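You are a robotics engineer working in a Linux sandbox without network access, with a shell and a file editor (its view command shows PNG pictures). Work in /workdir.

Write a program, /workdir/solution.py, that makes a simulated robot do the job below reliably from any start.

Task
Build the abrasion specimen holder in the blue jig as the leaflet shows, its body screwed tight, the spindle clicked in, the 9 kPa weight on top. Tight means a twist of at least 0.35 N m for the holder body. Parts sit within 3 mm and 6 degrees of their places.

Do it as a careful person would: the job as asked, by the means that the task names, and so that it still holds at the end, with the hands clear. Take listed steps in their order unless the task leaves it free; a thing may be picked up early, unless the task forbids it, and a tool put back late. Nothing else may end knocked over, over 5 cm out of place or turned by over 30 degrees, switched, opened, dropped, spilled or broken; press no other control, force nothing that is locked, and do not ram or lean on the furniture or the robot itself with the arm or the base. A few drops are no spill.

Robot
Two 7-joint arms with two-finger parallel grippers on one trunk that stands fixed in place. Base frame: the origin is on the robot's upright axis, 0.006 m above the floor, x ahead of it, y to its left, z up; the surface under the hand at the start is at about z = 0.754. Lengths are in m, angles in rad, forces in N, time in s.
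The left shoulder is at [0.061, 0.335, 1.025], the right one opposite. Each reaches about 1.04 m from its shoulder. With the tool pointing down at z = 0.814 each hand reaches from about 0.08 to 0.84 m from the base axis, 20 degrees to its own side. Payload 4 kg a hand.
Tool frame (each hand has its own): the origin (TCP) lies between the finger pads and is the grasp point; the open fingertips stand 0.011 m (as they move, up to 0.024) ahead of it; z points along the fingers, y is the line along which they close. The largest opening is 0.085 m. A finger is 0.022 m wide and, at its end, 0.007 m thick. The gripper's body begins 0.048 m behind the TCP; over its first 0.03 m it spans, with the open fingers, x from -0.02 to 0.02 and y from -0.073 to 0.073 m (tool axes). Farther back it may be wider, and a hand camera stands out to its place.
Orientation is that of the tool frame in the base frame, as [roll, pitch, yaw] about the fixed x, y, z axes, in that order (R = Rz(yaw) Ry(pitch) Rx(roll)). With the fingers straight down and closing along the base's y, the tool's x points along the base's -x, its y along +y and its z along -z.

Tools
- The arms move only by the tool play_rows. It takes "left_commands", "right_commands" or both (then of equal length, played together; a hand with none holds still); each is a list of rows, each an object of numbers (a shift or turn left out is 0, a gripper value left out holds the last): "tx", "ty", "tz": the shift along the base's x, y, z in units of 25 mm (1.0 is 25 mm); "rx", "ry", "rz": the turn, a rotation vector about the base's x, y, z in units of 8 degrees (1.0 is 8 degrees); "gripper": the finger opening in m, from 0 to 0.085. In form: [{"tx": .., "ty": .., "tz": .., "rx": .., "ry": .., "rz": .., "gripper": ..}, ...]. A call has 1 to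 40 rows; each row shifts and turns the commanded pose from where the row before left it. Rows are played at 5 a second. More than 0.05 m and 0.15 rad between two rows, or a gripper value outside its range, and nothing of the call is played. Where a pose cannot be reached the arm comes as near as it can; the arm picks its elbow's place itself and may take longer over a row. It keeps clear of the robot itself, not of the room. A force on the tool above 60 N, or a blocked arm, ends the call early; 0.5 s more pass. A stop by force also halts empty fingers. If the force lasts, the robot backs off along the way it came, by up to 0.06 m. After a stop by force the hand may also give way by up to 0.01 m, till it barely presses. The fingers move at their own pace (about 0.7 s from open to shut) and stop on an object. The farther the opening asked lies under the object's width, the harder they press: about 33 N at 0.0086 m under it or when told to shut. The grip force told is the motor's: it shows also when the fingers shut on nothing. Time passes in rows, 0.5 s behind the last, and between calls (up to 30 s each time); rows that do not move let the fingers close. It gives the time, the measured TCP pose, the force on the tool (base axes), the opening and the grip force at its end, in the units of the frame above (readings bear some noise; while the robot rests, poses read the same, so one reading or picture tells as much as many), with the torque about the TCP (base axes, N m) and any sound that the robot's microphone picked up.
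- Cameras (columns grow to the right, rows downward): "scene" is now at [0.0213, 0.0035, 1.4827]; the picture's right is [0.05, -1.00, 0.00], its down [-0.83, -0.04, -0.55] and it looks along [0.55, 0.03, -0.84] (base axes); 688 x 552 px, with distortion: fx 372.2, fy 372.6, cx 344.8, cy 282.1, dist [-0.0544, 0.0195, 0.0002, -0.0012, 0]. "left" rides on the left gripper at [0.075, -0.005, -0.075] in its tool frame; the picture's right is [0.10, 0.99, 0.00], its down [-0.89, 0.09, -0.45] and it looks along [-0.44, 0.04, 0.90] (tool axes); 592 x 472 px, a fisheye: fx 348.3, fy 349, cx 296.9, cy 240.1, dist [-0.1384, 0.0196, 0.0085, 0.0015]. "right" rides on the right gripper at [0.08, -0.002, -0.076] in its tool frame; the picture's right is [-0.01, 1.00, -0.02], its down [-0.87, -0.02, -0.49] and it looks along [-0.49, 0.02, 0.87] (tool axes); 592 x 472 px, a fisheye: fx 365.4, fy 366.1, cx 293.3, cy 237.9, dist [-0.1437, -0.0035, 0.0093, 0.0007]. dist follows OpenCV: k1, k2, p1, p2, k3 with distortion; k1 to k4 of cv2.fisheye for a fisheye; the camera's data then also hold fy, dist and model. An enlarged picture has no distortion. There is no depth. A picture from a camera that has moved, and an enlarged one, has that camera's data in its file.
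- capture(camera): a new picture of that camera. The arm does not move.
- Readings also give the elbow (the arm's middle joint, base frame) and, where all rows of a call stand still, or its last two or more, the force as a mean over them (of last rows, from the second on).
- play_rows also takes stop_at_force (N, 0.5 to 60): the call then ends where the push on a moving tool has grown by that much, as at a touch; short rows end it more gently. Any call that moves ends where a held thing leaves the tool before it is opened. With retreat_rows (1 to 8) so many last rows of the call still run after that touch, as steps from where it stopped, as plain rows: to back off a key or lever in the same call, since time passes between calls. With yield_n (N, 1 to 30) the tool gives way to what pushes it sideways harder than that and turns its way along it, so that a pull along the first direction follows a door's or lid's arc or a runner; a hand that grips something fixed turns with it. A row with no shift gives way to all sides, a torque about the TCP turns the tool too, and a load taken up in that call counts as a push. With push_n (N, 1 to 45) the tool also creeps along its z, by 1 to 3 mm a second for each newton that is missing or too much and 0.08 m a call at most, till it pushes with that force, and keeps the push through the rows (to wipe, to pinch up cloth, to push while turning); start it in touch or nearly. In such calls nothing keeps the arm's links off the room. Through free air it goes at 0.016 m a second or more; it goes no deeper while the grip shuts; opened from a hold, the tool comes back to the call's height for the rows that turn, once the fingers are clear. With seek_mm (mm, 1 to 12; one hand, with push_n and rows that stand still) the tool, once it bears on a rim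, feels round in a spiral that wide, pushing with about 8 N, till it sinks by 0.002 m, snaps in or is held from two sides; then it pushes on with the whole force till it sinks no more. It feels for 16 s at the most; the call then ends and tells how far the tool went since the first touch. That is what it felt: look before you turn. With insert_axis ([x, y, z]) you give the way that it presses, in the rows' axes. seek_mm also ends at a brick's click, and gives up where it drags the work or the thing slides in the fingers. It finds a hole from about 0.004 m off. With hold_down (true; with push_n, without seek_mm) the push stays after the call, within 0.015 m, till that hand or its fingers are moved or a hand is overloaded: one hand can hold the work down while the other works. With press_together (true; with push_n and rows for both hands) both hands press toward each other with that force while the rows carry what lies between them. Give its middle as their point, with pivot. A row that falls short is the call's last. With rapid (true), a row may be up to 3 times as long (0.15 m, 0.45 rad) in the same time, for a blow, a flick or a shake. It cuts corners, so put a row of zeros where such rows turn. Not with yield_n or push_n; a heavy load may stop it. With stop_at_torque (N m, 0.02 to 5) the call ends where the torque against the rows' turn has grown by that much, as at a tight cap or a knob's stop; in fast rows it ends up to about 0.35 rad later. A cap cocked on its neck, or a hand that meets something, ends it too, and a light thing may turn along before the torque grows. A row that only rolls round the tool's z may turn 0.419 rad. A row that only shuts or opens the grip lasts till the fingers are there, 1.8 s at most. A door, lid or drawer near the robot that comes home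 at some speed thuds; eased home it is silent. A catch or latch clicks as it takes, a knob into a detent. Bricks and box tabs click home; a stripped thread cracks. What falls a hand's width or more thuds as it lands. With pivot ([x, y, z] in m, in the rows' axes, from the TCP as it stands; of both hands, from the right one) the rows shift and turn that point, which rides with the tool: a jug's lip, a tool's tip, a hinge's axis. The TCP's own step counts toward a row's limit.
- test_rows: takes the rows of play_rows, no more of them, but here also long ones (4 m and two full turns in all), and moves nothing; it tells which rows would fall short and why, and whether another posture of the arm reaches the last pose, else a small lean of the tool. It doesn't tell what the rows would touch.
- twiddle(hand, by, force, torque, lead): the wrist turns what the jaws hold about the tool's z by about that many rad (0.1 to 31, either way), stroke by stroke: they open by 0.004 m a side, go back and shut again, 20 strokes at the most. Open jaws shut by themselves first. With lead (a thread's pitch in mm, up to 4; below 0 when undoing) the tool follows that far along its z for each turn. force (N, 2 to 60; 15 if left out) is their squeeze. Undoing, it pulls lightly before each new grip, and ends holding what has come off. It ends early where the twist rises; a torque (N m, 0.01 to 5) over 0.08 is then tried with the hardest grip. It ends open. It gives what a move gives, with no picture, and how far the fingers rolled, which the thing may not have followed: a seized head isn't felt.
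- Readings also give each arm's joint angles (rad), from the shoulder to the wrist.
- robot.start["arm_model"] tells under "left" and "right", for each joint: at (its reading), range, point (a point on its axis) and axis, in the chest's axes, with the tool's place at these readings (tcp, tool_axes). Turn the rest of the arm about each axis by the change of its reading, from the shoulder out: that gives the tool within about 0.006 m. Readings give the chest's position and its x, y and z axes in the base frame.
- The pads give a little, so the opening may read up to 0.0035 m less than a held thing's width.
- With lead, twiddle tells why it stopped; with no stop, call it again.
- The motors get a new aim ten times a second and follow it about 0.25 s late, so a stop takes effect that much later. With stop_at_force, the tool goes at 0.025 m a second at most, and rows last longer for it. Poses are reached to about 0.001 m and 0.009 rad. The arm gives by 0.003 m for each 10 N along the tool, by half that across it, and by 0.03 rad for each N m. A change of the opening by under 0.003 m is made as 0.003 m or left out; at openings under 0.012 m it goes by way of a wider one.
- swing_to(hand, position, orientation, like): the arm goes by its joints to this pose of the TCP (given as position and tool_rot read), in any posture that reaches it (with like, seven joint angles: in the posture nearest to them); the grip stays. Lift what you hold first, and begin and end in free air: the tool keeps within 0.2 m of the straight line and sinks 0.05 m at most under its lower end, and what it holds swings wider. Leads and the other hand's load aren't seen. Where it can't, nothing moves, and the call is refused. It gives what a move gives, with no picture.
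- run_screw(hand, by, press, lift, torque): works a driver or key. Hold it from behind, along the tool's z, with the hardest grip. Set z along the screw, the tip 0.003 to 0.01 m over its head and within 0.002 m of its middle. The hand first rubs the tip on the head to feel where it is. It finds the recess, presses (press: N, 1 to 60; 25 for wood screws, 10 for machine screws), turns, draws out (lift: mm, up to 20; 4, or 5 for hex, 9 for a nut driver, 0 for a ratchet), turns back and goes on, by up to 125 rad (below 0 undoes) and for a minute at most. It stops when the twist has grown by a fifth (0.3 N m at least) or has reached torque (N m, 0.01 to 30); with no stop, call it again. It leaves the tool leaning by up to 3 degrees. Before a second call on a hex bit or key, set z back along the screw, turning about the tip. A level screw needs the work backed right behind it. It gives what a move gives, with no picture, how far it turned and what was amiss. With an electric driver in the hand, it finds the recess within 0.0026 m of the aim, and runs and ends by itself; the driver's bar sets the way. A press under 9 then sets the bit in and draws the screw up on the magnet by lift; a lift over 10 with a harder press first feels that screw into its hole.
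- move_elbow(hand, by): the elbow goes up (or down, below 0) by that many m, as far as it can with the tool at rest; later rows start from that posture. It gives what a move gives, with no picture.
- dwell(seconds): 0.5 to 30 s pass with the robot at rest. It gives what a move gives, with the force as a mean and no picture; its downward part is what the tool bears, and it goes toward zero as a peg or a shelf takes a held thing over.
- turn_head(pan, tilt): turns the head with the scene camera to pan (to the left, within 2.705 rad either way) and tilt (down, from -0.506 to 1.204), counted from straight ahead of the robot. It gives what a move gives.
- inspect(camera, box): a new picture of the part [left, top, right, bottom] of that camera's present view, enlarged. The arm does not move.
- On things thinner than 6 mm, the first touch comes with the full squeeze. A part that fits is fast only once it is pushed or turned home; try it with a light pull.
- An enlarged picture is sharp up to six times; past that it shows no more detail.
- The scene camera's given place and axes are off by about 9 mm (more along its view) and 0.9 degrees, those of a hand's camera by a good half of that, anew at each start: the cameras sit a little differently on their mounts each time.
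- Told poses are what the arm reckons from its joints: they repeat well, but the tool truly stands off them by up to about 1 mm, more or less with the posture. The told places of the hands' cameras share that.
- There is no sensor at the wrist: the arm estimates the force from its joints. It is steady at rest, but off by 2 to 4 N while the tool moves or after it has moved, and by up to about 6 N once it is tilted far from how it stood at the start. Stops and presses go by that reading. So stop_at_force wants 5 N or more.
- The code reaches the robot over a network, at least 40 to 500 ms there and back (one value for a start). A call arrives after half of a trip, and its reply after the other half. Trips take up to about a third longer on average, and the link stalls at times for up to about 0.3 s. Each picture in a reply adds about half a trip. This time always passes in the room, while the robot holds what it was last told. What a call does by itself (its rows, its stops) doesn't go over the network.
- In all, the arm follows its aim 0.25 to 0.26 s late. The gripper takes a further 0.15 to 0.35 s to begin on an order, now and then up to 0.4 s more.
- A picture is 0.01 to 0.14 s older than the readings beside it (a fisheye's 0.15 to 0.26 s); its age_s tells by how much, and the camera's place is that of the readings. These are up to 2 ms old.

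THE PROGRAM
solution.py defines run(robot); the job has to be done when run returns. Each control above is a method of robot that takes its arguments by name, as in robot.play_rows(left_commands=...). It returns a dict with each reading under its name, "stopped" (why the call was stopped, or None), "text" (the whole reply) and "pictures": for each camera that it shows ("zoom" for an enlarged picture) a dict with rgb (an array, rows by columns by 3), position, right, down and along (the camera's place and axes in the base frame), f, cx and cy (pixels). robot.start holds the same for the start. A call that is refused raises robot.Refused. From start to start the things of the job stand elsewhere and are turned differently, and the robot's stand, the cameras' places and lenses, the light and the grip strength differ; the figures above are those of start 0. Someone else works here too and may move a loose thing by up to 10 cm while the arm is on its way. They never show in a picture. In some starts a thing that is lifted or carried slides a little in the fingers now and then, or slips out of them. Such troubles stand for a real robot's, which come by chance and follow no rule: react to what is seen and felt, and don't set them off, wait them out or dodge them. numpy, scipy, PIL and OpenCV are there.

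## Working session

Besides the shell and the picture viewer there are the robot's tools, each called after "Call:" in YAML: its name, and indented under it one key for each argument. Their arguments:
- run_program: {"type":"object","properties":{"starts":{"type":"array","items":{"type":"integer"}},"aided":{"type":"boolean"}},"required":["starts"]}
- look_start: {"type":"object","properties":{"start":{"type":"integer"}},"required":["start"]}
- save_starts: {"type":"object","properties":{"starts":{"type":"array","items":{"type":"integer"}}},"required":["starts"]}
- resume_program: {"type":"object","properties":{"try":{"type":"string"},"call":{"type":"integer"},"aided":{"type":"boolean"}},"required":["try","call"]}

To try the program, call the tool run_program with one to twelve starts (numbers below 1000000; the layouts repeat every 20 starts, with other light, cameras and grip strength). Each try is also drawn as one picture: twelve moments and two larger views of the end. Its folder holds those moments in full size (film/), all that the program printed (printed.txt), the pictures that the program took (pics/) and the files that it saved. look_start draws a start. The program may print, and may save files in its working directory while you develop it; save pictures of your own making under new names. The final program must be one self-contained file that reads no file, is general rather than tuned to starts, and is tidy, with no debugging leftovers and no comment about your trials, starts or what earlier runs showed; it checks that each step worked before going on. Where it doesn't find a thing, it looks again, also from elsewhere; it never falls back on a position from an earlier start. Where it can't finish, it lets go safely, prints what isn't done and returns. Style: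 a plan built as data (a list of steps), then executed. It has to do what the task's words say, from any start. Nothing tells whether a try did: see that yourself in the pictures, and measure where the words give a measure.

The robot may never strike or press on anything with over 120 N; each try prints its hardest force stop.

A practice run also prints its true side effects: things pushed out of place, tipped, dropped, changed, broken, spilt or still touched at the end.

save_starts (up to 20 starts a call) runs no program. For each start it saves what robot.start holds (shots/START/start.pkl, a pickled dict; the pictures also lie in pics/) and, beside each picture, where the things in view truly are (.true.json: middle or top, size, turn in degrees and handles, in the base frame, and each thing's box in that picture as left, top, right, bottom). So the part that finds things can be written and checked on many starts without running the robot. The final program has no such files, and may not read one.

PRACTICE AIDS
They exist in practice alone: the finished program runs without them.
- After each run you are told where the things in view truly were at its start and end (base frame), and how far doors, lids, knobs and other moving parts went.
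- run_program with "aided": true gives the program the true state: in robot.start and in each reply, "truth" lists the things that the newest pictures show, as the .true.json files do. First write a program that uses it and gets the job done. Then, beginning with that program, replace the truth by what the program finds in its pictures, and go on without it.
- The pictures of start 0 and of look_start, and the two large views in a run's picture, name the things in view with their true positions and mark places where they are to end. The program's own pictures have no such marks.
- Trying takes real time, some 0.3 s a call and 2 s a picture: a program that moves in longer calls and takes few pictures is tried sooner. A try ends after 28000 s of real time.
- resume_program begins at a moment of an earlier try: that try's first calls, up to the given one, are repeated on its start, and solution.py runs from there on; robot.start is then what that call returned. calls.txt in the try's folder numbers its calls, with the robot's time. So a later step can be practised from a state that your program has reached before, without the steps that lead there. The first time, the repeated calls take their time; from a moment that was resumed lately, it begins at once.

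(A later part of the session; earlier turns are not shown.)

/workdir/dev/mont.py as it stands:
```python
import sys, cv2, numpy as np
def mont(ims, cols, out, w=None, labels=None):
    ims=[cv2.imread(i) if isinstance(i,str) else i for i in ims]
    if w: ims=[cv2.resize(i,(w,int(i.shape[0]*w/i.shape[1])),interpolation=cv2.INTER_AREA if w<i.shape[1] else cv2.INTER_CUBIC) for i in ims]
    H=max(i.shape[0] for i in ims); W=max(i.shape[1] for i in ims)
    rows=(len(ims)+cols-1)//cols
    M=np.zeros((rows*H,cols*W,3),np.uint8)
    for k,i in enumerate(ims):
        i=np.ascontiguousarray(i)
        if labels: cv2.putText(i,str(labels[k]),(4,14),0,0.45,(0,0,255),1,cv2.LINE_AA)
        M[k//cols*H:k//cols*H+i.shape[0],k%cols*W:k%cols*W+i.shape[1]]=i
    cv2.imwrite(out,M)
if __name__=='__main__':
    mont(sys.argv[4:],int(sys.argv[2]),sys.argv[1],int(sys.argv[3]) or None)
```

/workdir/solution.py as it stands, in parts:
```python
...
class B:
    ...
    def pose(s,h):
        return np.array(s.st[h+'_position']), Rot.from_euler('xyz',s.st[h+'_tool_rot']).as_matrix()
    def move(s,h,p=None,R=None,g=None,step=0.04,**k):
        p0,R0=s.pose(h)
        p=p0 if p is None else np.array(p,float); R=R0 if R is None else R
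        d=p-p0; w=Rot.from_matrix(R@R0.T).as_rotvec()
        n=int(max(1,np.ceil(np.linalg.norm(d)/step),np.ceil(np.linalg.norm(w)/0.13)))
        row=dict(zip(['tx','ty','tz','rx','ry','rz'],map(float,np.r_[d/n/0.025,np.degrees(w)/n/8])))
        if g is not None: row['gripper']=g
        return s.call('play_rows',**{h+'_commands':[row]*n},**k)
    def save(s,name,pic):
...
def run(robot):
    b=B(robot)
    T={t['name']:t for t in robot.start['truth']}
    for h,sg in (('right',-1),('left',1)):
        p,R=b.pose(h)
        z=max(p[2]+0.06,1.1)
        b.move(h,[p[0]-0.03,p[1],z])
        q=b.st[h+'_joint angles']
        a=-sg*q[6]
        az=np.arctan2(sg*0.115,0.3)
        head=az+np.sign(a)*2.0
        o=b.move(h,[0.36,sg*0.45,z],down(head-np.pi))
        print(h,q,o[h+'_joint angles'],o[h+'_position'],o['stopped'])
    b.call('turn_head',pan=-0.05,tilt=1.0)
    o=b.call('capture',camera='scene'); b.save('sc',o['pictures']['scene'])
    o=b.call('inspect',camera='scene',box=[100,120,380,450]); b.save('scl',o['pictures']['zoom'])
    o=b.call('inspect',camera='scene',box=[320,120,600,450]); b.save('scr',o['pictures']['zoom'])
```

View /workdir/tmp/a.png

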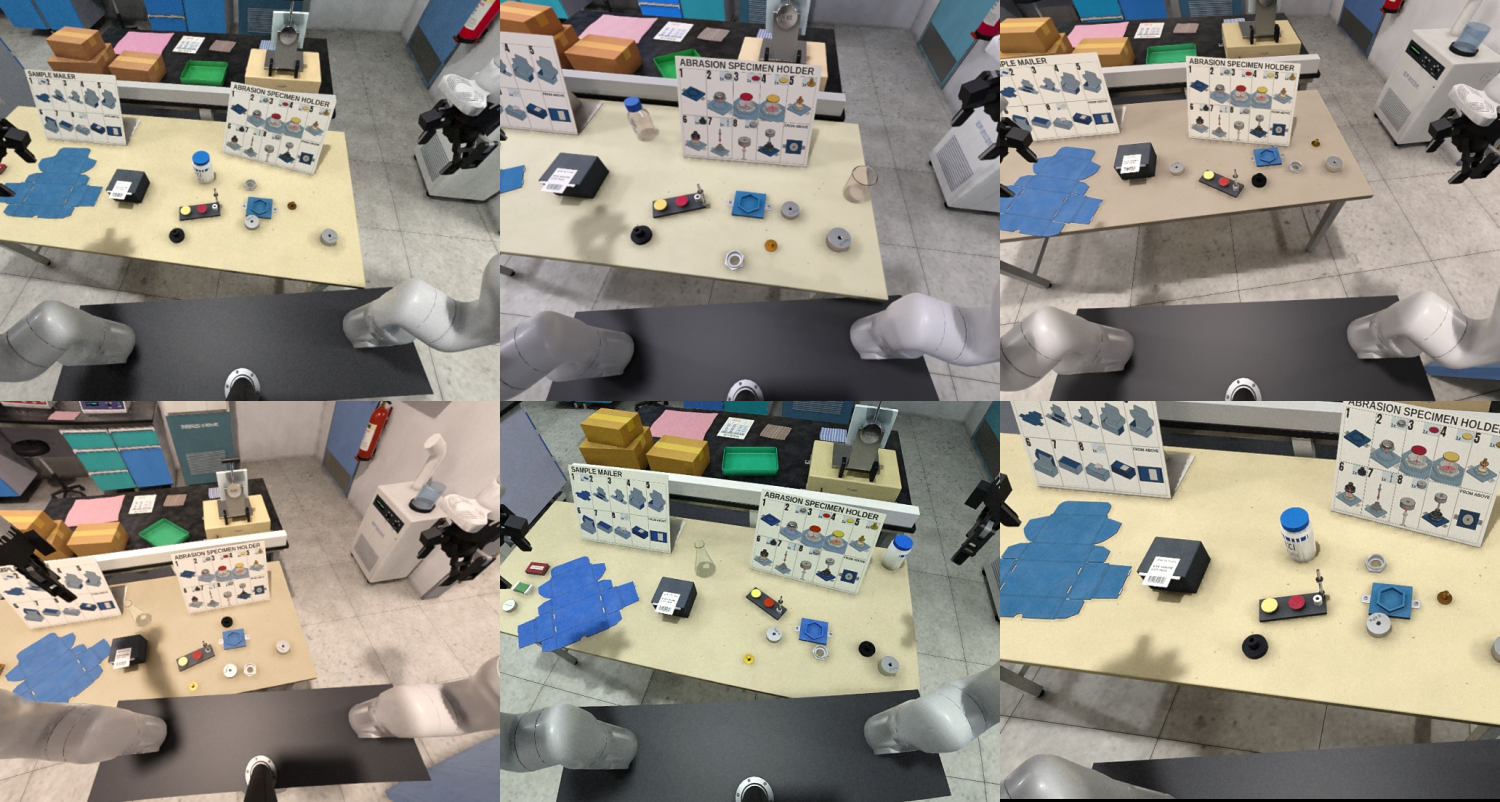

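```bash
cd /workdir
cat > dev/a_geo.py <<'EOF'
import itertools
from dataclasses import dataclass, field, replace

import cv2
import numpy as np
from scipy import ndimage
from scipy.spatial.transform import Rotation

MM = 0.001
UP = np.array([0.0, 0.0, 1.0])


class Setback(Exception):
    """Something did not go as intended; the step may be tried again."""


# ---------------------------------------------------------------- geometry

def wrap(angle, period=2 * np.pi):
    return (angle + period / 2) % period - period / 2


def turn(vector):
    return Rotation.from_rotvec(vector).as_matrix()


def turn_between(start, end):
    return Rotation.from_matrix(end @ start.T).as_rotvec()


def unit(vectors):
    return vectors / (np.linalg.norm(vectors, axis=-1, keepdims=True) + 1e-12)


def bearing(vector):
    return float(np.arctan2(vector[1], vector[0]))


def level(angle):
    return np.array([np.cos(angle), np.sin(angle), 0.0])


def at_height(point, z):
    return np.array([point[0], point[1], z])


def apart(a, b):
    return float(np.hypot(a[0] - b[0], a[1] - b[1]))


def tool_axes(heading, lean=0.0):
    """Fingers down with the camera towards heading, then leaned about the closing line."""
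    return turn(UP * heading) @ np.diag([1.0, -1.0, -1.0]) @ turn([0.0, lean, 0.0])


class View:
    """A picture and its camera; mount corrects the told place (three shifts, three turns)."""

    def __init__(self, picture, mount=None, tool=None):
        self.data = picture
        self.rgb = np.asarray(picture["rgb"])
        self.mount = np.zeros(6) if mount is None else mount
        self.tool = tool

    def camera(self):
        axes = np.array([self.data["right"], self.data["down"], self.data["along"]]).T
        return np.asarray(self.data["position"]) + axes @ self.mount[:3], axes @ turn(self.mount[3:])

    def project(self, points):
        eye, axes = self.camera()
        x, y, z = np.moveaxis((np.asarray(points) - eye) @ axes, -1, 0)
        k = self.data.get("dist")
        if self.data.get("model") == "fisheye":
            r = np.hypot(x, y) + 1e-12
            t = np.minimum(np.arctan2(r, z), 1.35)
            gain = t * (1 + k[0] * t**2 + k[1] * t**4 + k[2] * t**6 + k[3] * t**8) / r
            a, b = x * gain, y * gain
        else:
            a, b = x / np.maximum(z, 1e-3), y / np.maximum(z, 1e-3)
            if k is not None:
                r2 = a * a + b * b
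                gain = 1 + k[0] * r2 + k[1] * r2**2 + k[4] * r2**3
                a, b = (a * gain + 2 * k[2] * a * b + k[3] * (r2 + 2 * a * a),
                        b * gain + k[2] * (r2 + 2 * b * b) + 2 * k[3] * a * b)
        return np.stack([self.data["f"] * a + self.data["cx"],
                         self.data.get("fy", self.data["f"]) * b + self.data["cy"]], axis=-1)

    def rays(self, pixels):
        d = self.data
        lens = np.array([[d["f"], 0, d["cx"]], [0, d.get("fy", d["f"]), d["cy"]], [0, 0, 1]], float)
        pixels = np.asarray(pixels, float).reshape(-1, 1, 2)
        undo = cv2.fisheye.undistortPoints if d.get("model") == "fisheye" else cv2.undistortPoints
        flat = undo(pixels, lens, np.asarray(d.get("dist", np.zeros(4)), float)).reshape(-1, 2)
        return unit(np.c_[flat, np.ones(len(flat))] @ self.camera()[1].T)

    def on_plane(self, pixels, z):
        eye, rays = self.camera()[0], self.rays(pixels)
        return eye + rays * ((z - eye[2]) / np.minimum(rays[:, 2:], -1e-3))

    def pixels_per_metre(self, point):
        eye, axes = self.camera()
        return self.data["f"] / max((point - eye) @ axes[:, 2], 0.02)

    def holds(self, pixels, margin=0.0):
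        size = np.array(self.rgb.shape[1::-1]) - 1
        return np.all((pixels >= margin) & (pixels <= size - margin), axis=-1)

    def sample(self, points, image=None):
        pixels = self.project(points).astype(np.float32)
        return cv2.remap(self.rgb if image is None else image, pixels[..., 0], pixels[..., 1], cv2.INTER_LINEAR)


def plane_grid(centre, half, pitch):
    steps = np.arange(-round(half / pitch), round(half / pitch) + 1) * pitch
    x, y = np.meshgrid(steps, steps, indexing="ij")
    return np.stack([x, y, np.zeros_like(x)], axis=-1) + centre


def crossing(eyes, rays):
    """The point nearest to several rays, and its largest distance from them."""
    across = [np.eye(3) - np.outer(ray, ray) for ray in rays]
    point = np.linalg.lstsq(sum(across), sum(a @ e for a, e in zip(across, eyes)), rcond=None)[0]
    return point, max(np.linalg.norm(a @ (point - e)) for a, e in zip(across, eyes))


EOF
cat > dev/x_jig0.py <<'EOF'
def blue_outlines(view):
    r, g, b = np.moveaxis(cv2.GaussianBlur(view.rgb, (0, 0), 0.8).astype(np.float32) + 12, -1, 0)
    mask = ((b > 1.3 * r) & (b > 0.95 * g)).astype(np.uint8)
    outlines = cv2.findContours(mask, cv2.RETR_EXTERNAL, cv2.CHAIN_APPROX_NONE)[0]
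    return [o[:, 0] for o in outlines if cv2.contourArea(o) > 150]

def plate_of(view, outline, z):
    flat = view.on_plane(outline, z)[:, :2].astype(np.float32)
    centre, sides, angle = cv2.minAreaRect(flat)
    fill = cv2.contourArea(flat) / max(sides[0] * sides[1], 1e-9)
    yaw = np.radians(angle) + (np.pi / 2 if sides[1] > sides[0] else 0)
    return at_height(centre, z), max(sides), min(sides), fill, wrap(yaw, np.pi)

def find_jig(first, second):
    found = []
    for a, b in itertools.product(blue_outlines(first), blue_outlines(second)):
        pairs = ((first, a), (second, b))
        point, miss = crossing([v.camera()[0] for v, _ in pairs], [unit(v.rays(o).mean(axis=0)) for v, o in pairs])
        if miss > 0.025 or not 0.45 < point[2] < 1.0:
            continue
        plates = [plate_of(v, o, point[2]) for v, o in pairs]
        cost = sum(abs(np.log(p[1] / 0.1)) + abs(np.log(p[2] / 0.09)) + 2 * (1 - p[3]) for p in plates)
        found.append((cost + 10 * miss, point, plates))
    return sorted(found, key=lambda f: f[0])
EOF
python3 - <<'EOF'
import pickle,json
exec(open('/workdir/dev/a_geo.py').read()); exec(open('/workdir/dev/x_jig0.py').read())
np.set_printoptions(precision=3,suppress=True)
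names=['clamp ring','cloth specimen','foam disc','brass insert','holder body','holder spindle','thin loading weight']
for s in range(20):
    d=pickle.load(open(f'/workdir/shots/{s}/start.pkl','rb'))
    V={k:View(v) for k,v in d['pictures'].items()}
    T={}
    for c in ['scene','right','left']:
        for t in json.load(open(f'/workdir/shots/{s}/pics/000_{c}.true.json'))['things']: T[t['name']]=t
    f=sorted(find_jig(V['scene'],V['right'])+find_jig(V['scene'],V['left']),key=lambda f:f[0])
    c,p,pl=f[0]
    nxt=[round(g[0],2) for g in f if apart(g[1],p)>0.04][:1]
    L=(0.061,0.335);R=(0.061,-0.335)
    print(s,round(c,2),nxt,p,round(p[2]-T['clamp ring']['foot_top_z'][0],3),np.array(pl[0][1:]),'reach L/R %.2f %.2f'%(apart(p,L),apart(p,R)),np.array([min(max(apart(p,S),apart(T[n]['centre'],S)) for S in (L,R)) for n in names]).round(2))
EOF
```

```text
0 0.82 [np.float64(3.41)] [0.551 0.033 0.775] 0.021 [ 0.101  0.092  0.705 -1.404] reach L/R 0.58 0.61 [0.58 0.58 0.58 0.61 0.61 0.58 0.58]
1 0.53 [np.float64(1.97)] [ 0.494 -0.096  0.698] 0.008 [0.092 0.084 0.918 1.393] reach L/R 0.61 0.49 [0.6  0.61 0.61 0.49 0.61 0.6  0.49]
2 0.44 [np.float64(1.14)] [ 0.425 -0.008  0.834] 0.009 [0.099 0.09  0.937 1.385] reach L/R 0.50 0.49 [0.49 0.5  0.5  0.49 0.5  0.5  0.49]
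3 0.49 [np.float64(3.33)] [ 0.556 -0.098  0.682] -0.012 [ 0.106  0.095  0.927 -1.536] reach L/R 0.66 0.55 [0.59 0.66 0.66 0.55 0.55 0.66 0.55]
4 0.66 [np.float64(1.05)] [ 0.694 -0.11   0.765] 0.009 [ 0.1    0.092  0.905 -1.47 ] reach L/R 0.77 0.67 [0.67 0.67 0.7  0.73 0.67 0.67 0.77]
5 0.44 [np.float64(7.68)] [ 0.564 -0.105  0.714] -0.008 [0.095 0.088 0.926 1.463] reach L/R 0.67 0.55 [0.55 0.67 0.67 0.55 0.64 0.66 0.57]
6 0.86 [] [0.414 0.086 0.647] -0.003 [ 0.088  0.08   0.915 -1.443] reach L/R 0.43 0.55 [0.43 0.43 0.43 0.43 0.48 0.43 0.43]
7 0.53 [np.float64(5.05)] [ 0.587 -0.056  0.684] 0.007 [ 0.098  0.089  0.908 -1.423] reach L/R 0.66 0.60 [0.6  0.66 0.66 0.6  0.6  0.66 0.67]
8 0.34 [np.float64(2.17)] [ 0.472 -0.129  0.794] 0.002 [0.097 0.088 0.941 1.396] reach L/R 0.62 0.46 [0.46 0.59 0.62 0.46 0.47 0.54 0.46]
9 0.34 [np.float64(7.04)] [ 0.433 -0.135  0.719] 0.001 [0.101 0.091 0.928 1.551] reach L/R 0.60 0.42 [0.54 0.56 0.6  0.42 0.42 0.52 0.42]
10 0.45 [np.float64(5.25)] [0.514 0.027 0.762] 0.002 [ 0.102  0.09   0.91  -1.557] reach L/R 0.55 0.58 [0.55 0.55 0.55 0.58 0.55 0.55 0.55]
11 0.56 [np.float64(2.19)] [ 0.389 -0.232  0.662] -0.001 [0.091 0.083 0.922 1.301] reach L/R 0.65 0.34 [0.34 0.5  0.56 0.41 0.34 0.46 0.4 ]
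12 0.37 [np.float64(2.2)] [ 0.576 -0.058  0.748] 0.027 [0.099 0.088 0.954 1.368] reach L/R 0.65 0.59 [0.6  0.67 0.65 0.59 0.69 0.7  0.59]
13 0.47 [np.float64(2.75)] [ 0.486 -0.143  0.826] 0.008 [0.106 0.094 0.919 1.343] reach L/R 0.64 0.47 [0.47 0.6  0.64 0.47 0.47 0.55 0.47]
14 0.47 [np.float64(5.49)] [ 0.525 -0.235  0.691] -0.002 [0.095 0.086 0.914 1.341] reach L/R 0.74 0.47 [0.47 0.63 0.68 0.47 0.47 0.6  0.47]
15 0.46 [np.float64(6.35)] [ 0.565 -0.044  0.705] -0.012 [ 0.094  0.084  0.922 -1.482] reach L/R 0.63 0.58 [0.63 0.63 0.63 0.59 0.65 0.63 0.58]
16 0.55 [np.float64(7.6)] [ 0.605 -0.077  0.771] 0.004 [ 0.1    0.087  0.906 -1.412] reach L/R 0.68 0.60 [0.64 0.68 0.68 0.6  0.6  0.66 0.6 ]
17 0.36 [np.float64(7.31)] [ 0.568 -0.058  0.709] 0.004 [0.097 0.089 0.918 1.507] reach L/R 0.64 0.58 [0.58 0.63 0.64 0.63 0.58 0.6  0.58]
18 1.64 [np.float64(2.64)] [ 0.447 -0.135  0.65 ] 0.024 [ 0.134  0.129  0.581 -0.242] reach L/R 0.61 0.43 [0.43 0.61 0.61 0.43 0.43 0.56 0.54]
19 0.73 [np.float64(6.66)] [ 0.579 -0.053  0.75 ] 0.022 [0.103 0.094 0.92  1.429] reach L/R 0.65 0.59 [0.7  0.65 0.65 0.63 0.59 0.65 0.59]
```

```bash
cd /workdir; df -h . | tail -1; cat > dev/x_arm0.py <<'EOF'
class Arm:
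    def __init__(self, cell, side):
        self.cell, self.side = cell, side
        model = cell.state["arm_model"][side]
        chest = np.array(cell.state["chest axes"]).T
        self.shoulder = cell.state["chest position"] + chest @ model["point"][1]
        self.hand_length = np.linalg.norm(np.subtract(model["tcp"], model["point"][5]))
        self.roll_sign = -np.sign(np.dot(model["axis"][6], model["tool_axes"][2]))
        self.mount = np.zeros(6)

    def read(self, name):
        return self.cell.state[f"{self.side}_{name}"]
    @property
    def position(self):
        return np.array(self.read("position"))
    @property
    def axes(self):
        return Rotation.from_euler("xyz", self.read("tool_rot")).as_matrix()
    def azimuth(self, position):
        return bearing(position - self.shoulder)
    def play(self, steps, grip=None, **options):
        rows = [dict(zip(("tx", "ty", "tz", "rx", "ry", "rz"), map(float, np.r_[s[:3] / 0.025, np.degrees(s[3:]) / 8]))) for s in steps]
        if grip is not None:
            rows[0]["gripper"] = float(grip)
        for first in range(0, len(rows), 40):
            reply = self.cell.call("play_rows", **{f"{self.side}_commands": rows[first:first + 40]}, **options)
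            if reply["stopped"]:
                break
        return reply
    def go(self, position, axes, pace=0.04, grip=None, **options):
        start, begin = self.position, self.axes
        roll = self.roll_sign * self.read("joint angles")[6]
        roll += wrap(bearing(begin[:, 0]) - self.azimuth(start) - roll)
        swing = wrap(bearing(axes[:, 0]) - self.azimuth(position)) - roll + wrap(self.azimuth(position) - self.azimuth(start))
        rest = turn_between(begin, turn(-UP * swing) @ axes)
        count = int(np.ceil(max(np.linalg.norm(position - start) / pace, np.hypot(swing, np.linalg.norm(rest)) / 0.14, 1)))
        shares = np.cumsum([0, 0.5] + [1] * (count - 1) + [0.5]) / count
        poses = [(start + u * (position - start), turn(UP * swing * u) @ turn(rest * u) @ begin) for u in shares]
        return self.play([np.r_[b[0] - a[0], turn_between(a[1], b[1])] for a, b in zip(poses, poses[1:])], grip, **options)
    def err(self,p,R):
        return np.r_[(self.position-p)*1000, turn_between(R,self.axes)*1000].round(1)

import pickle
class Cell:
    def __init__(self, robot):
        self.robot=robot; self.state=dict(robot.start); self.log=[]
        self.arms={s:Arm(self,s) for s in ('left','right')}
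        self.lens={}
        for s,a in self.arms.items():
            d=robot.start['pictures'][s]
            self.lens[s]=(d,a.position,a.axes)
    def call(self,name,**k):
        o=getattr(self.robot,name)(**k); self.state.update(o)
        if o['stopped']: print('STOP',name,o['stopped'])
        return o
    def keep(self,tag,cam,pic):
        d=dict(pic); d['rgb']=cv2.imencode('.png',pic['rgb'])[1]
        self.log.append(dict(tag=tag,cam=cam,pic=d,state={k:v for k,v in self.state.items() if k not in('pictures','arm_model')}))
        return View(pic)
    def shot(self,cam,tag):
        return self.keep(tag,cam,self.call('capture',camera=cam)['pictures'][cam])
    def wide(self,s):
        d,p,R=self.lens[s]; a=self.arms[s]; Q=a.axes@R.T
        return View({**d,'position':a.position+Q@(d['position']-p),**{k:Q@d[k] for k in('right','down','along')}})
    def zoom(self,cam,tag,c,r,h,wide=None):
        v=wide or self.wide(cam)
        P=np.array([c+r*level(t)+UP*z for t in np.arange(0,6.28,0.3) for z in (0,h)])
        u=v.project(P); lo=np.maximum(u.min(0),0); hi=np.minimum(u.max(0),v.rgb.shape[1::-1])
        return self.keep(tag,cam,self.call('inspect',camera=cam,box=[int(x) for x in (*lo,*hi)])['pictures']['zoom'])
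    def dump(self):
        pickle.dump(self.log,open('log.pkl','wb'))
    def park(self):
        z=max(a.position[2] for a in self.arms.values())+0.08
        self.pz=z
        for s,a in self.arms.items():
            sg=np.sign(a.shoulder[1])
            a.go(at_height(a.position-[0.03,0,0],z),a.axes)
            self.home(a)
    def home(self,a):
        p=np.array([0.36,np.sign(a.shoulder[1])*0.45,self.pz])
        a.go(p,tool_axes(bearing(p-[0.5,0,0])))
EOF
cat dev/a_geo.py dev/x_jig0.py dev/x_arm0.py > solution.py; cat >> solution.py <<'EOF'
def run(robot):
    np.set_printoptions(precision=4,suppress=True,linewidth=200)
    c=Cell(robot)
    T={t['name']:t for t in robot.start['truth']}
    c.park()
    c.call('turn_head',pan=-0.05,tilt=1.0)
    V={k:c.shot(k,'survey') for k in ('scene','left','right')}
    f=sorted(find_jig(V['scene'],V['right'])+find_jig(V['scene'],V['left']),key=lambda f:f[0])
    J=f[0][1]; tz=T['clamp ring']['foot_top_z'][0]; J[2]=tz
    for dy in (-0.2,0.2): c.zoom('scene','table',J+[-0.03,dy,0],0.3,0.0,V['scene'])
    names=['clamp ring','cloth specimen','foam disc','brass insert','holder body','holder spindle','thin loading weight','thick loading weight']
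    out=open('dbg.txt','w')
    for s,a in c.arms.items():
        az=a.azimuth(J); sg=np.sign(a.shoulder[1])
        a.go(J+UP*0.3-level(az)*0.1,tool_axes(az+sg*2.4))
        for roll,h,off in [(2.4,0.2,0.06),(2.4,0.12,0),(1.2,0.13,0),(-1.2,0.13,0),(-2.4,0.12,0),(-2.4,0.2,0.06)]:
            R=tool_axes(az+sg*roll); p=J+UP*h-level(az)*off*0.5
            a.go(p,R); print(s,a.err(p,R),file=out)
            a.play([np.zeros(6)]); print('  rest',a.err(p,R),file=out)
            if roll in(1.2,-1.2):
                for i in range(3):
                    a.go(p,R); print('  fix',a.err(p,R),file=out)
            c.zoom(s,'jig',J,0.085,0.02)
        for n in names:
            P=at_height(T[n]['centre'],T[n]['foot_top_z'][0])
            if min(c.arms.values(),key=lambda b:apart(b.shoulder,P)) is not a: continue
            a.go(at_height(a.position,tz+0.2),a.axes)
            az=a.azimuth(P); r0=np.sign(a.roll_sign*a.read('joint angles')[6])
            for roll in (2.3*r0,-2.3*r0):
                a.go(at_height(P,tz+0.2),tool_axes(az+roll))
                a.go(at_height(P,tz+(0.16 if n=='holder spindle' else 0.12)),tool_axes(az+roll))
                c.zoom(s,n,P,0.045,T[n]['size'][2])
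        a.go(at_height(a.position,tz+0.28),a.axes)
        c.home(a)
    c.dump(); out.close()
EOF
```

```text
/dev/vda        252G  1.6G   80G   2% /
```

Call:
run_program:
  starts: [8,1]
  aided: true

```text
start 8: the program ran to its end; ended at 204 s after 120 calls; force stops 0; side effects: none; picture: runs/005_start8/film.png
truly, at the start (base frame, m): clamp ring middle [0.503, -0.249, 0.801], turned 51.0 degrees; cloth specimen middle [0.481, 0.074, 0.816], turned -133.0 degrees; foam disc middle [0.524, 0.12, 0.817], turned -133.0 degrees; brass insert middle [0.275, -0.328, 0.805], turned -91.0 degrees; thin loading weight middle [0.385, -0.227, 0.802], turned 133.0 degrees; holder body middle [0.34, 0.044, 0.811], turned 18.0 degrees; holder spindle middle [0.448, 0.038, 0.857], turned -133.0 degrees; disc stand middle [0.489, 0.082, 0.807], turned -133.0 degrees; lab bottle middle [0.438, -0.436, 0.866], turned 33.0 degrees; thick loading weight middle [0.355, -0.356, 0.807], turned -132.0 degrees; label middle [0.52, 0.395, 0.87], turned -99.0 degrees; label feeder middle [0.564, 0.388, 0.831], turned -99.0 degrees; leaflet middle [0.762, -0.114, 0.93], turned -109.0 degrees
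truly, at the end (base frame, m): clamp ring middle [0.503, -0.249, 0.801], turned 51.0 degrees; cloth specimen middle [0.481, 0.074, 0.816], turned -133.0 degrees; foam disc middle [0.524, 0.12, 0.817], turned -133.0 degrees; brass insert middle [0.275, -0.328, 0.805], turned -91.0 degrees; thin loading weight middle [0.385, -0.227, 0.802], turned 133.0 degrees; holder body middle [0.34, 0.044, 0.811], turned 18.0 degrees; holder spindle middle [0.448, 0.038, 0.857], turned -133.0 degrees; lab bottle middle [0.438, -0.436, 0.866], turned 33.0 degrees; label middle [0.52, 0.395, 0.87], turned -99.0 degrees; thick loading weight middle [0.355, -0.356, 0.807], turned -132.0 degrees; label feeder middle [0.564, 0.388, 0.831], turned -99.0 degrees; blue mailer right front ear middle [0.449, 0.618, 0.794], turned to -0.0 degrees (shut 90.0, open 0.0); blue mailer right inner wall middle [0.558, 0.582, 0.794], turned to 0.0 degrees (shut 90.0, open 0.0); blue mailer right wall top middle [0.544, 0.613, 0.794], turned to 0.0 degrees (shut 90.0, open 0.0); blue mailer right outer wall middle [0.53, 0.644, 0.794], turned to -0.0 degrees (shut 90.0, open 0.0)
truly, parts that move: blue mailer right front ear turns from 90 (shut) to 0 (open) degrees: -0 at the start, -0 to -0 on the way, -0 at the end; blue mailer right inner wall turns from 90 (shut) to 0 (open) degrees: 0 at the start, 0 to 0 on the way, 0 at the end; blue mailer right wall top turns from 90 (shut) to 0 (open) degrees: 0 at the start, 0 to 0 on the way, 0 at the end; blue mailer right outer wall turns from 90 (shut) to 0 (open) degrees: -0 at the start, -0 to -0 on the way, -0 at the end

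start 1: the program ran to its end; ended at 204 s after 120 calls; force stops 0; side effects: none; picture: runs/005_start1/film.png
truly, at the start (base frame, m): clamp ring middle [0.603, -0.068, 0.699], turned -11.0 degrees; cloth specimen middle [0.49, 0.122, 0.715], turned -85.0 degrees; foam disc middle [0.485, 0.183, 0.716], turned -85.0 degrees; brass insert middle [0.494, -0.222, 0.703], turned -42.0 degrees; thin loading weight middle [0.427, -0.06, 0.701], turned 118.0 degrees; holder body middle [0.392, 0.211, 0.71], turned 109.0 degrees; holder spindle middle [0.51, 0.064, 0.755], turned -109.0 degrees; reagent jar middle [0.656, 0.118, 0.753], turned -123.0 degrees; disc stand middle [0.489, 0.133, 0.705], turned -85.0 degrees; label middle [0.56, 0.423, 0.763], turned -101.0 degrees; leaflet middle [0.802, -0.182, 0.819], turned -112.0 degrees; thick loading weight middle [0.35, -0.326, 0.705], turned -70.0 degrees; label feeder middle [0.601, 0.415, 0.726], turned -101.0 degrees
truly, at the end (base frame, m): clamp ring middle [0.603, -0.068, 0.699], turned -11.0 degrees; cloth specimen middle [0.49, 0.122, 0.715], turned -85.0 degrees; foam disc middle [0.485, 0.183, 0.716], turned -85.0 degrees; brass insert middle [0.494, -0.222, 0.703], turned -42.0 degrees; thin loading weight middle [0.427, -0.06, 0.701], turned 118.0 degrees; holder body middle [0.392, 0.211, 0.71], turned 109.0 degrees; holder spindle middle [0.51, 0.064, 0.755], turned -109.0 degrees; label middle [0.56, 0.423, 0.763], turned -101.0 degrees; thick loading weight middle [0.35, -0.326, 0.705], turned -70.0 degrees; label feeder middle [0.601, 0.415, 0.726], turned -101.0 degrees
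truly, parts that move: blue mailer right inner wall turns from 90 (shut) to 0 (open) degrees: 0 at the start, 0 to 0 on the way, 0 at the end
```

```bash
cd /workdir; cat runs/005_start8/dbg.txt
```

```text
left [-0.1  0.1 -0.5  4.   1.5  3. ]
  rest [-0.2  0.5 -0.1  2.  -0.6  2.9]
left [-0.3 -0.9  0.4  2.  -0.6  2.9]
  rest [-0.1 -0.7  0.1  2.  -0.6  2.9]
left [-0.1  0.9  0.1  0.1 -2.1 -5.1]
  rest [-0.2  0.8 -0.2  1.2 -1.7 -2. ]
  fix [-0.  -0.2 -0.4  1.   7.8 -4.1]
  fix [-0.  -0.7  0.5  0.1 -2.1  6.9]
  fix [-0.   0.4  0.3 -0.8 -2.4 -2.1]
left [ 0.3  0.7  0.5  1.  -4.6  0.9]
  rest [ 0.2  0.6  0.6  1.9 -5.   1.9]
  fix [ 0.2 -0.1 -0.7  0.8  5.9  2.9]
  fix [ 0.5 -0.3  0.8  1.  -4.6 -4.1]
  fix [-0.2 -0.3  0.   0.8  5.9 -4.1]
left [-0.1  0.3 -0.2 -3.2  4.4 -2.2]
  rest [-0.3  0.1  0.  -3.3  3.4  1.8]
left [-0.1  0.3 -0.2 -2.  -3.8 -0.2]
  rest [-0.2  0.  -0.1 -2.  -3.8 -0.2]
right [-0.  -0.2  0.   5.2 -0.3  1. ]
  rest [-0.2 -0.7  0.2  4.5 -2.3  1. ]
right [ 0.8 -0.2 -0.2  0.2  0.6 -4. ]
  rest [ 0.6 -0.4 -0.3  0.6  1.5 -6. ]
right [-0.5 -0.8 -1.   0.9  1.9  4. ]
  rest [-0.6 -0.7 -1.   0.9  1.9  2. ]
  fix [0.4 0.5 0.6 0.9 1.9 2. ]
  fix [ 0.4 -1.1  0.5  0.8 -7.5  2. ]
  fix [-0.3  0.3 -0.5  1.8  1.1 -6. ]
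right [-0.   0.  -0.3  3.1 -1.3  6. ]
  rest [-0.   0.1 -0.4  2.1 -1.4  2. ]
  fix [-0.   0.1 -0.4  2.1 -1.4  2. ]
  fix [-0.3  0.2  0.7  3.1 -1.3  2. ]
  fix [-0.2  0.2 -0.2 -7.  -0.  -7. ]
right [-0.4  0.1  0.4  0.2  3.   6. ]
  rest [-0.3 -0.1  0.4 -1.   2.4  3. ]
right [ 0.3 -0.3  0.5  0.6 -0.2  3. ]
  rest [ 0.1 -0.1 -0.3 -1.   2.4  3. ]
```

```bash
cd /workdir; cat dev/a_geo.py dev/x_jig0.py dev/x_arm0.py > solution.py; cat >> solution.py <<'EOF'
def run(robot):
    np.set_printoptions(precision=4,suppress=True,linewidth=200)
    c=Cell(robot); a=c.arms['right']
    out=open('dbg.txt','w')
    p=np.array([0.47,-0.13,0.95]); R=tool_axes(-1.5)
    c.arms['left'].go(np.array([0.4,0.4,1.1]),tool_axes(-2.0))
    a.go(p,R); print('go',a.err(p,R),file=out)
    for i in range(4):
        c.call('dwell',seconds=0.5); print('dwell',a.err(p,R),file=out)
    for i in range(2):
        a.play([np.zeros(6)]); print('zero',a.err(p,R),file=out)
    for ax,st in((1,0.25),(1,-0.25),(0,0.25),(2,-0.25)):
        for i in range(6):
            d=np.zeros(6); d[ax]=st*MM; p=p+d[:3]
            a.play([d,d*0]); print('step',ax,st,a.err(p,R),file=out)
    for i in range(5):
        d=np.zeros(6); d[2]=-MM; p=p+d[:3]*4
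        a.play([d]*4); print('down4',a.err(p,R),a.read('contact_force'),file=out)
    for i in range(4):
        d=np.zeros(6); d[2]=-4*MM; p=p+d[:3]*2
        a.play([d]*2,stop_at_force=8); print('down8f',a.err(p,R),a.read('contact_force'),file=out)
    for i in range(3):
        d=np.zeros(6); d[2]=15*MM; p=p+d[:3]*2
        a.play([d]*2); print('up',a.err(p,R),a.read('contact_force'),file=out)
    out.close()
EOF
```

```text
(no output)
```

Call:
run_program:
  starts: [8]
  aided: true

```text
start 8: the program ran to its end; ended at 55 s after 44 calls; force stops 0; side effects: none; picture: runs/006_start8/film.png
truly, at the start (base frame, m): clamp ring middle [0.503, -0.249, 0.801], turned 51.0 degrees; cloth specimen middle [0.481, 0.074, 0.816], turned -133.0 degrees; foam disc middle [0.524, 0.12, 0.817], turned -133.0 degrees; brass insert middle [0.275, -0.328, 0.805], turned -91.0 degrees; thin loading weight middle [0.385, -0.227, 0.802], turned 133.0 degrees; holder body middle [0.34, 0.044, 0.811], turned 18.0 degrees; holder spindle middle [0.448, 0.038, 0.857], turned -133.0 degrees; disc stand middle [0.489, 0.082, 0.807], turned -133.0 degrees; lab bottle middle [0.438, -0.436, 0.866], turned 33.0 degrees; thick loading weight middle [0.355, -0.356, 0.807], turned -132.0 degrees; label middle [0.52, 0.395, 0.87], turned -99.0 degrees; label feeder middle [0.564, 0.388, 0.831], turned -99.0 degrees; leaflet middle [0.762, -0.114, 0.93], turned -109.0 degrees
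truly, at the end (base frame, m): clamp ring middle [0.503, -0.249, 0.801], turned 51.0 degrees; cloth specimen middle [0.481, 0.074, 0.816], turned -133.0 degrees; foam disc middle [0.524, 0.12, 0.817], turned -133.0 degrees; brass insert middle [0.275, -0.328, 0.805], turned -91.0 degrees; thin loading weight middle [0.385, -0.227, 0.802], turned 133.0 degrees; holder body middle [0.34, 0.044, 0.811], turned 18.0 degrees; holder spindle middle [0.448, 0.038, 0.857], turned -133.0 degrees; label middle [0.52, 0.395, 0.87], turned -99.0 degrees; disc stand middle [0.489, 0.082, 0.807], turned -133.0 degrees; leaflet middle [0.762, -0.114, 0.93], turned -109.0 degrees; thick loading weight middle [0.355, -0.356, 0.807], turned -132.0 degrees; label feeder middle [0.564, 0.388, 0.831], turned -99.0 degrees; lab bottle middle [0.438, -0.436, 0.866], turned 33.0 degrees; blue mailer right front ear middle [0.449, 0.618, 0.794], turned to -0.0 degrees (shut 90.0, open 0.0); blue mailer right inner wall middle [0.558, 0.582, 0.794], turned to 0.0 degrees (shut 90.0, open 0.0); blue mailer right wall top middle [0.544, 0.613, 0.794], turned to 0.0 degrees (shut 90.0, open 0.0)
truly, parts that move: blue mailer right front ear turns from 90 (shut) to 0 (open) degrees: -0 at the start, -0 to -0 on the way, -0 at the end; blue mailer right inner wall turns from 90 (shut) to 0 (open) degrees: 0 at the start, 0 to 0 on the way, 0 at the end; blue mailer right wall top turns from 90 (shut) to 0 (open) degrees: 0 at the start, 0 to 0 on the way, 0 at the end; blue mailer right outer wall turns from 90 (shut) to 0 (open) degrees: -0 at the start, -0 to -0 on the way, -0 at the end
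```

```bash
cd /workdir; cat runs/006_start8/dbg.txt
```

```text
go [-1.1 -0.8 -0.6  1.7  3.7  1. ]
dwell [-0.8 -0.3 -0.7  2.9  1.8  4. ]
dwell [-0.6 -0.1 -0.5  2.9  1.8  4. ]
dwell [-0.6 -0.1 -0.5  2.9  1.8  4. ]
dwell [-0.6 -0.2 -0.5  2.9  1.8  4. ]
zero [-0.6 -0.2 -0.5  2.9  1.8  4. ]
zero [-0.6 -0.1 -0.5  2.9  1.8  4. ]
step 1 0.25 [-0.6 -0.5 -0.5  2.9  1.8  4. ]
step 1 0.25 [-0.6 -0.7 -0.5  2.9  1.8  4. ]
step 1 0.25 [-0.6 -1.  -0.5  2.9  1.8  4. ]
step 1 0.25 [-0.4  0.  -0.8  2.9  1.8  4. ]
step 1 0.25 [-0.4 -0.3 -0.9  2.9  1.8  4. ]
step 1 0.25 [-0.4 -0.6 -0.9  2.9  1.8  4. ]
step 1 -0.25 [-0.4 -0.3 -0.9  2.9  1.8  4. ]
step 1 -0.25 [-0.4 -0.1 -0.9  2.9  1.8  4. ]
step 1 -0.25 [-0.4  0.2 -0.9  2.9  1.8  4. ]
step 1 -0.25 [-0.6 -0.8 -0.7  2.9  1.8  4. ]
step 1 -0.25 [-0.6 -0.5 -0.7  2.9  1.8  4. ]
step 1 -0.25 [-0.6 -0.3 -0.7  2.9  1.8  4. ]
step 0 0.25 [-0.8 -0.3 -0.7  2.9  1.8  4. ]
step 0 0.25 [-1.1 -0.3 -0.7  2.9  1.8  4. ]
step 0 0.25 [-1.3 -0.3 -0.7  2.9  1.8  4. ]
step 0 0.25 [-0.5 -0.5 -0.6  2.9  1.8  4. ]
step 0 0.25 [-0.8 -0.4 -0.6  2.9  1.8  4. ]
step 0 0.25 [-1.1 -0.4 -0.6  2.9  1.8  4. ]
step 2 -0.25 [-1.  -0.4 -0.3  2.9  1.8  4. ]
step 2 -0.25 [-1.1 -0.4 -0.1  2.9  1.8  4. ]
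step 2 -0.25 [-1.4 -0.5 -1.   2.7  3.8  4. ]
step 2 -0.25 [-1.3 -0.5 -0.7  2.9  1.8  4. ]
step 2 -0.25 [-1.4 -0.5 -0.5  2.9  1.8  4. ]
step 2 -0.25 [-1.4 -0.5 -0.2  2.9  1.8  4. ]
down4 [-1.3 -0.3 -0.7  2.9  1.8  4. ] [-0.4, 0.3, -0.1]
down4 [-0.9 -0.4 -0.1  2.9  1.8  4. ] [0.3, 0.3, 0.7]
down4 [-0.9  0.  -0.8  1.7  3.7  4. ] [-0.9, -0.2, 0.0]
down4 [-0.9  0.  -0.7  2.9  1.8  4. ] [0.0, 1.1, 0.0]
down4 [-0.8 -0.1 -0.5  1.7  3.7  4. ] [-1.5, 0.4, -0.5]
down8f [-1.1  0.1 -0.4  2.9  1.8  4. ] [-0.8, 0.1, -0.5]
down8f [-0.8  0.1 -0.4  1.7  3.7  4. ] [-0.7, 0.3, -0.3]
down8f [-0.9  0.1 -0.7  1.7  3.7  4. ] [-1.1, 0.4, -0.4]
down8f [-0.8 -0.7 -0.1  2.9  1.8  4. ] [-0.1, -0.3, 0.1]
up [-1.7 -0.7 -0.9  2.9  1.8  4. ] [-1.0, 0.5, -1.4]
up [-1.4  0.  -0.5  2.9  1.8  4. ] [0.2, 1.0, -1.1]
up [-1.  -0.2 -0.4  2.9  1.8  4. ] [-1.0, 0.7, -0.7]
```

```bash
cd /workdir
cat > dev/ld.py <<'EOF'
import pickle, cv2, numpy as np, sys
sys.path.insert(0,'/workdir/dev')
from mont import mont
np.set_printoptions(precision=4,suppress=True,linewidth=200)
def load(run):
    L=pickle.load(open(f'/workdir/runs/{run}/log.pkl','rb'))
    for e in L: e['pic']['rgb']=cv2.imdecode(e['pic']['rgb'],1)
    return L
EOF
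python3 - <<'EOF'
exec(open('/workdir/dev/ld.py').read())
L=load('005_start1')
J=[e['pic']['rgb'][...,::-1] for e in L if e['tag']=='jig']
ims=[J[1],J[8]]+[[e for e in L if e['tag']==n][0]['pic']['rgb'][...,::-1] for n in ('clamp ring','holder spindle','holder body','thin loading weight')]
print([i.shape for i in ims])
mont(ims,3,'/workdir/tmp/a.png',520)
EOF
```

```text
[(592, 592, 3), (592, 592, 3), (592, 592, 3), (592, 592, 3), (592, 592, 3), (592, 592, 3)]
```

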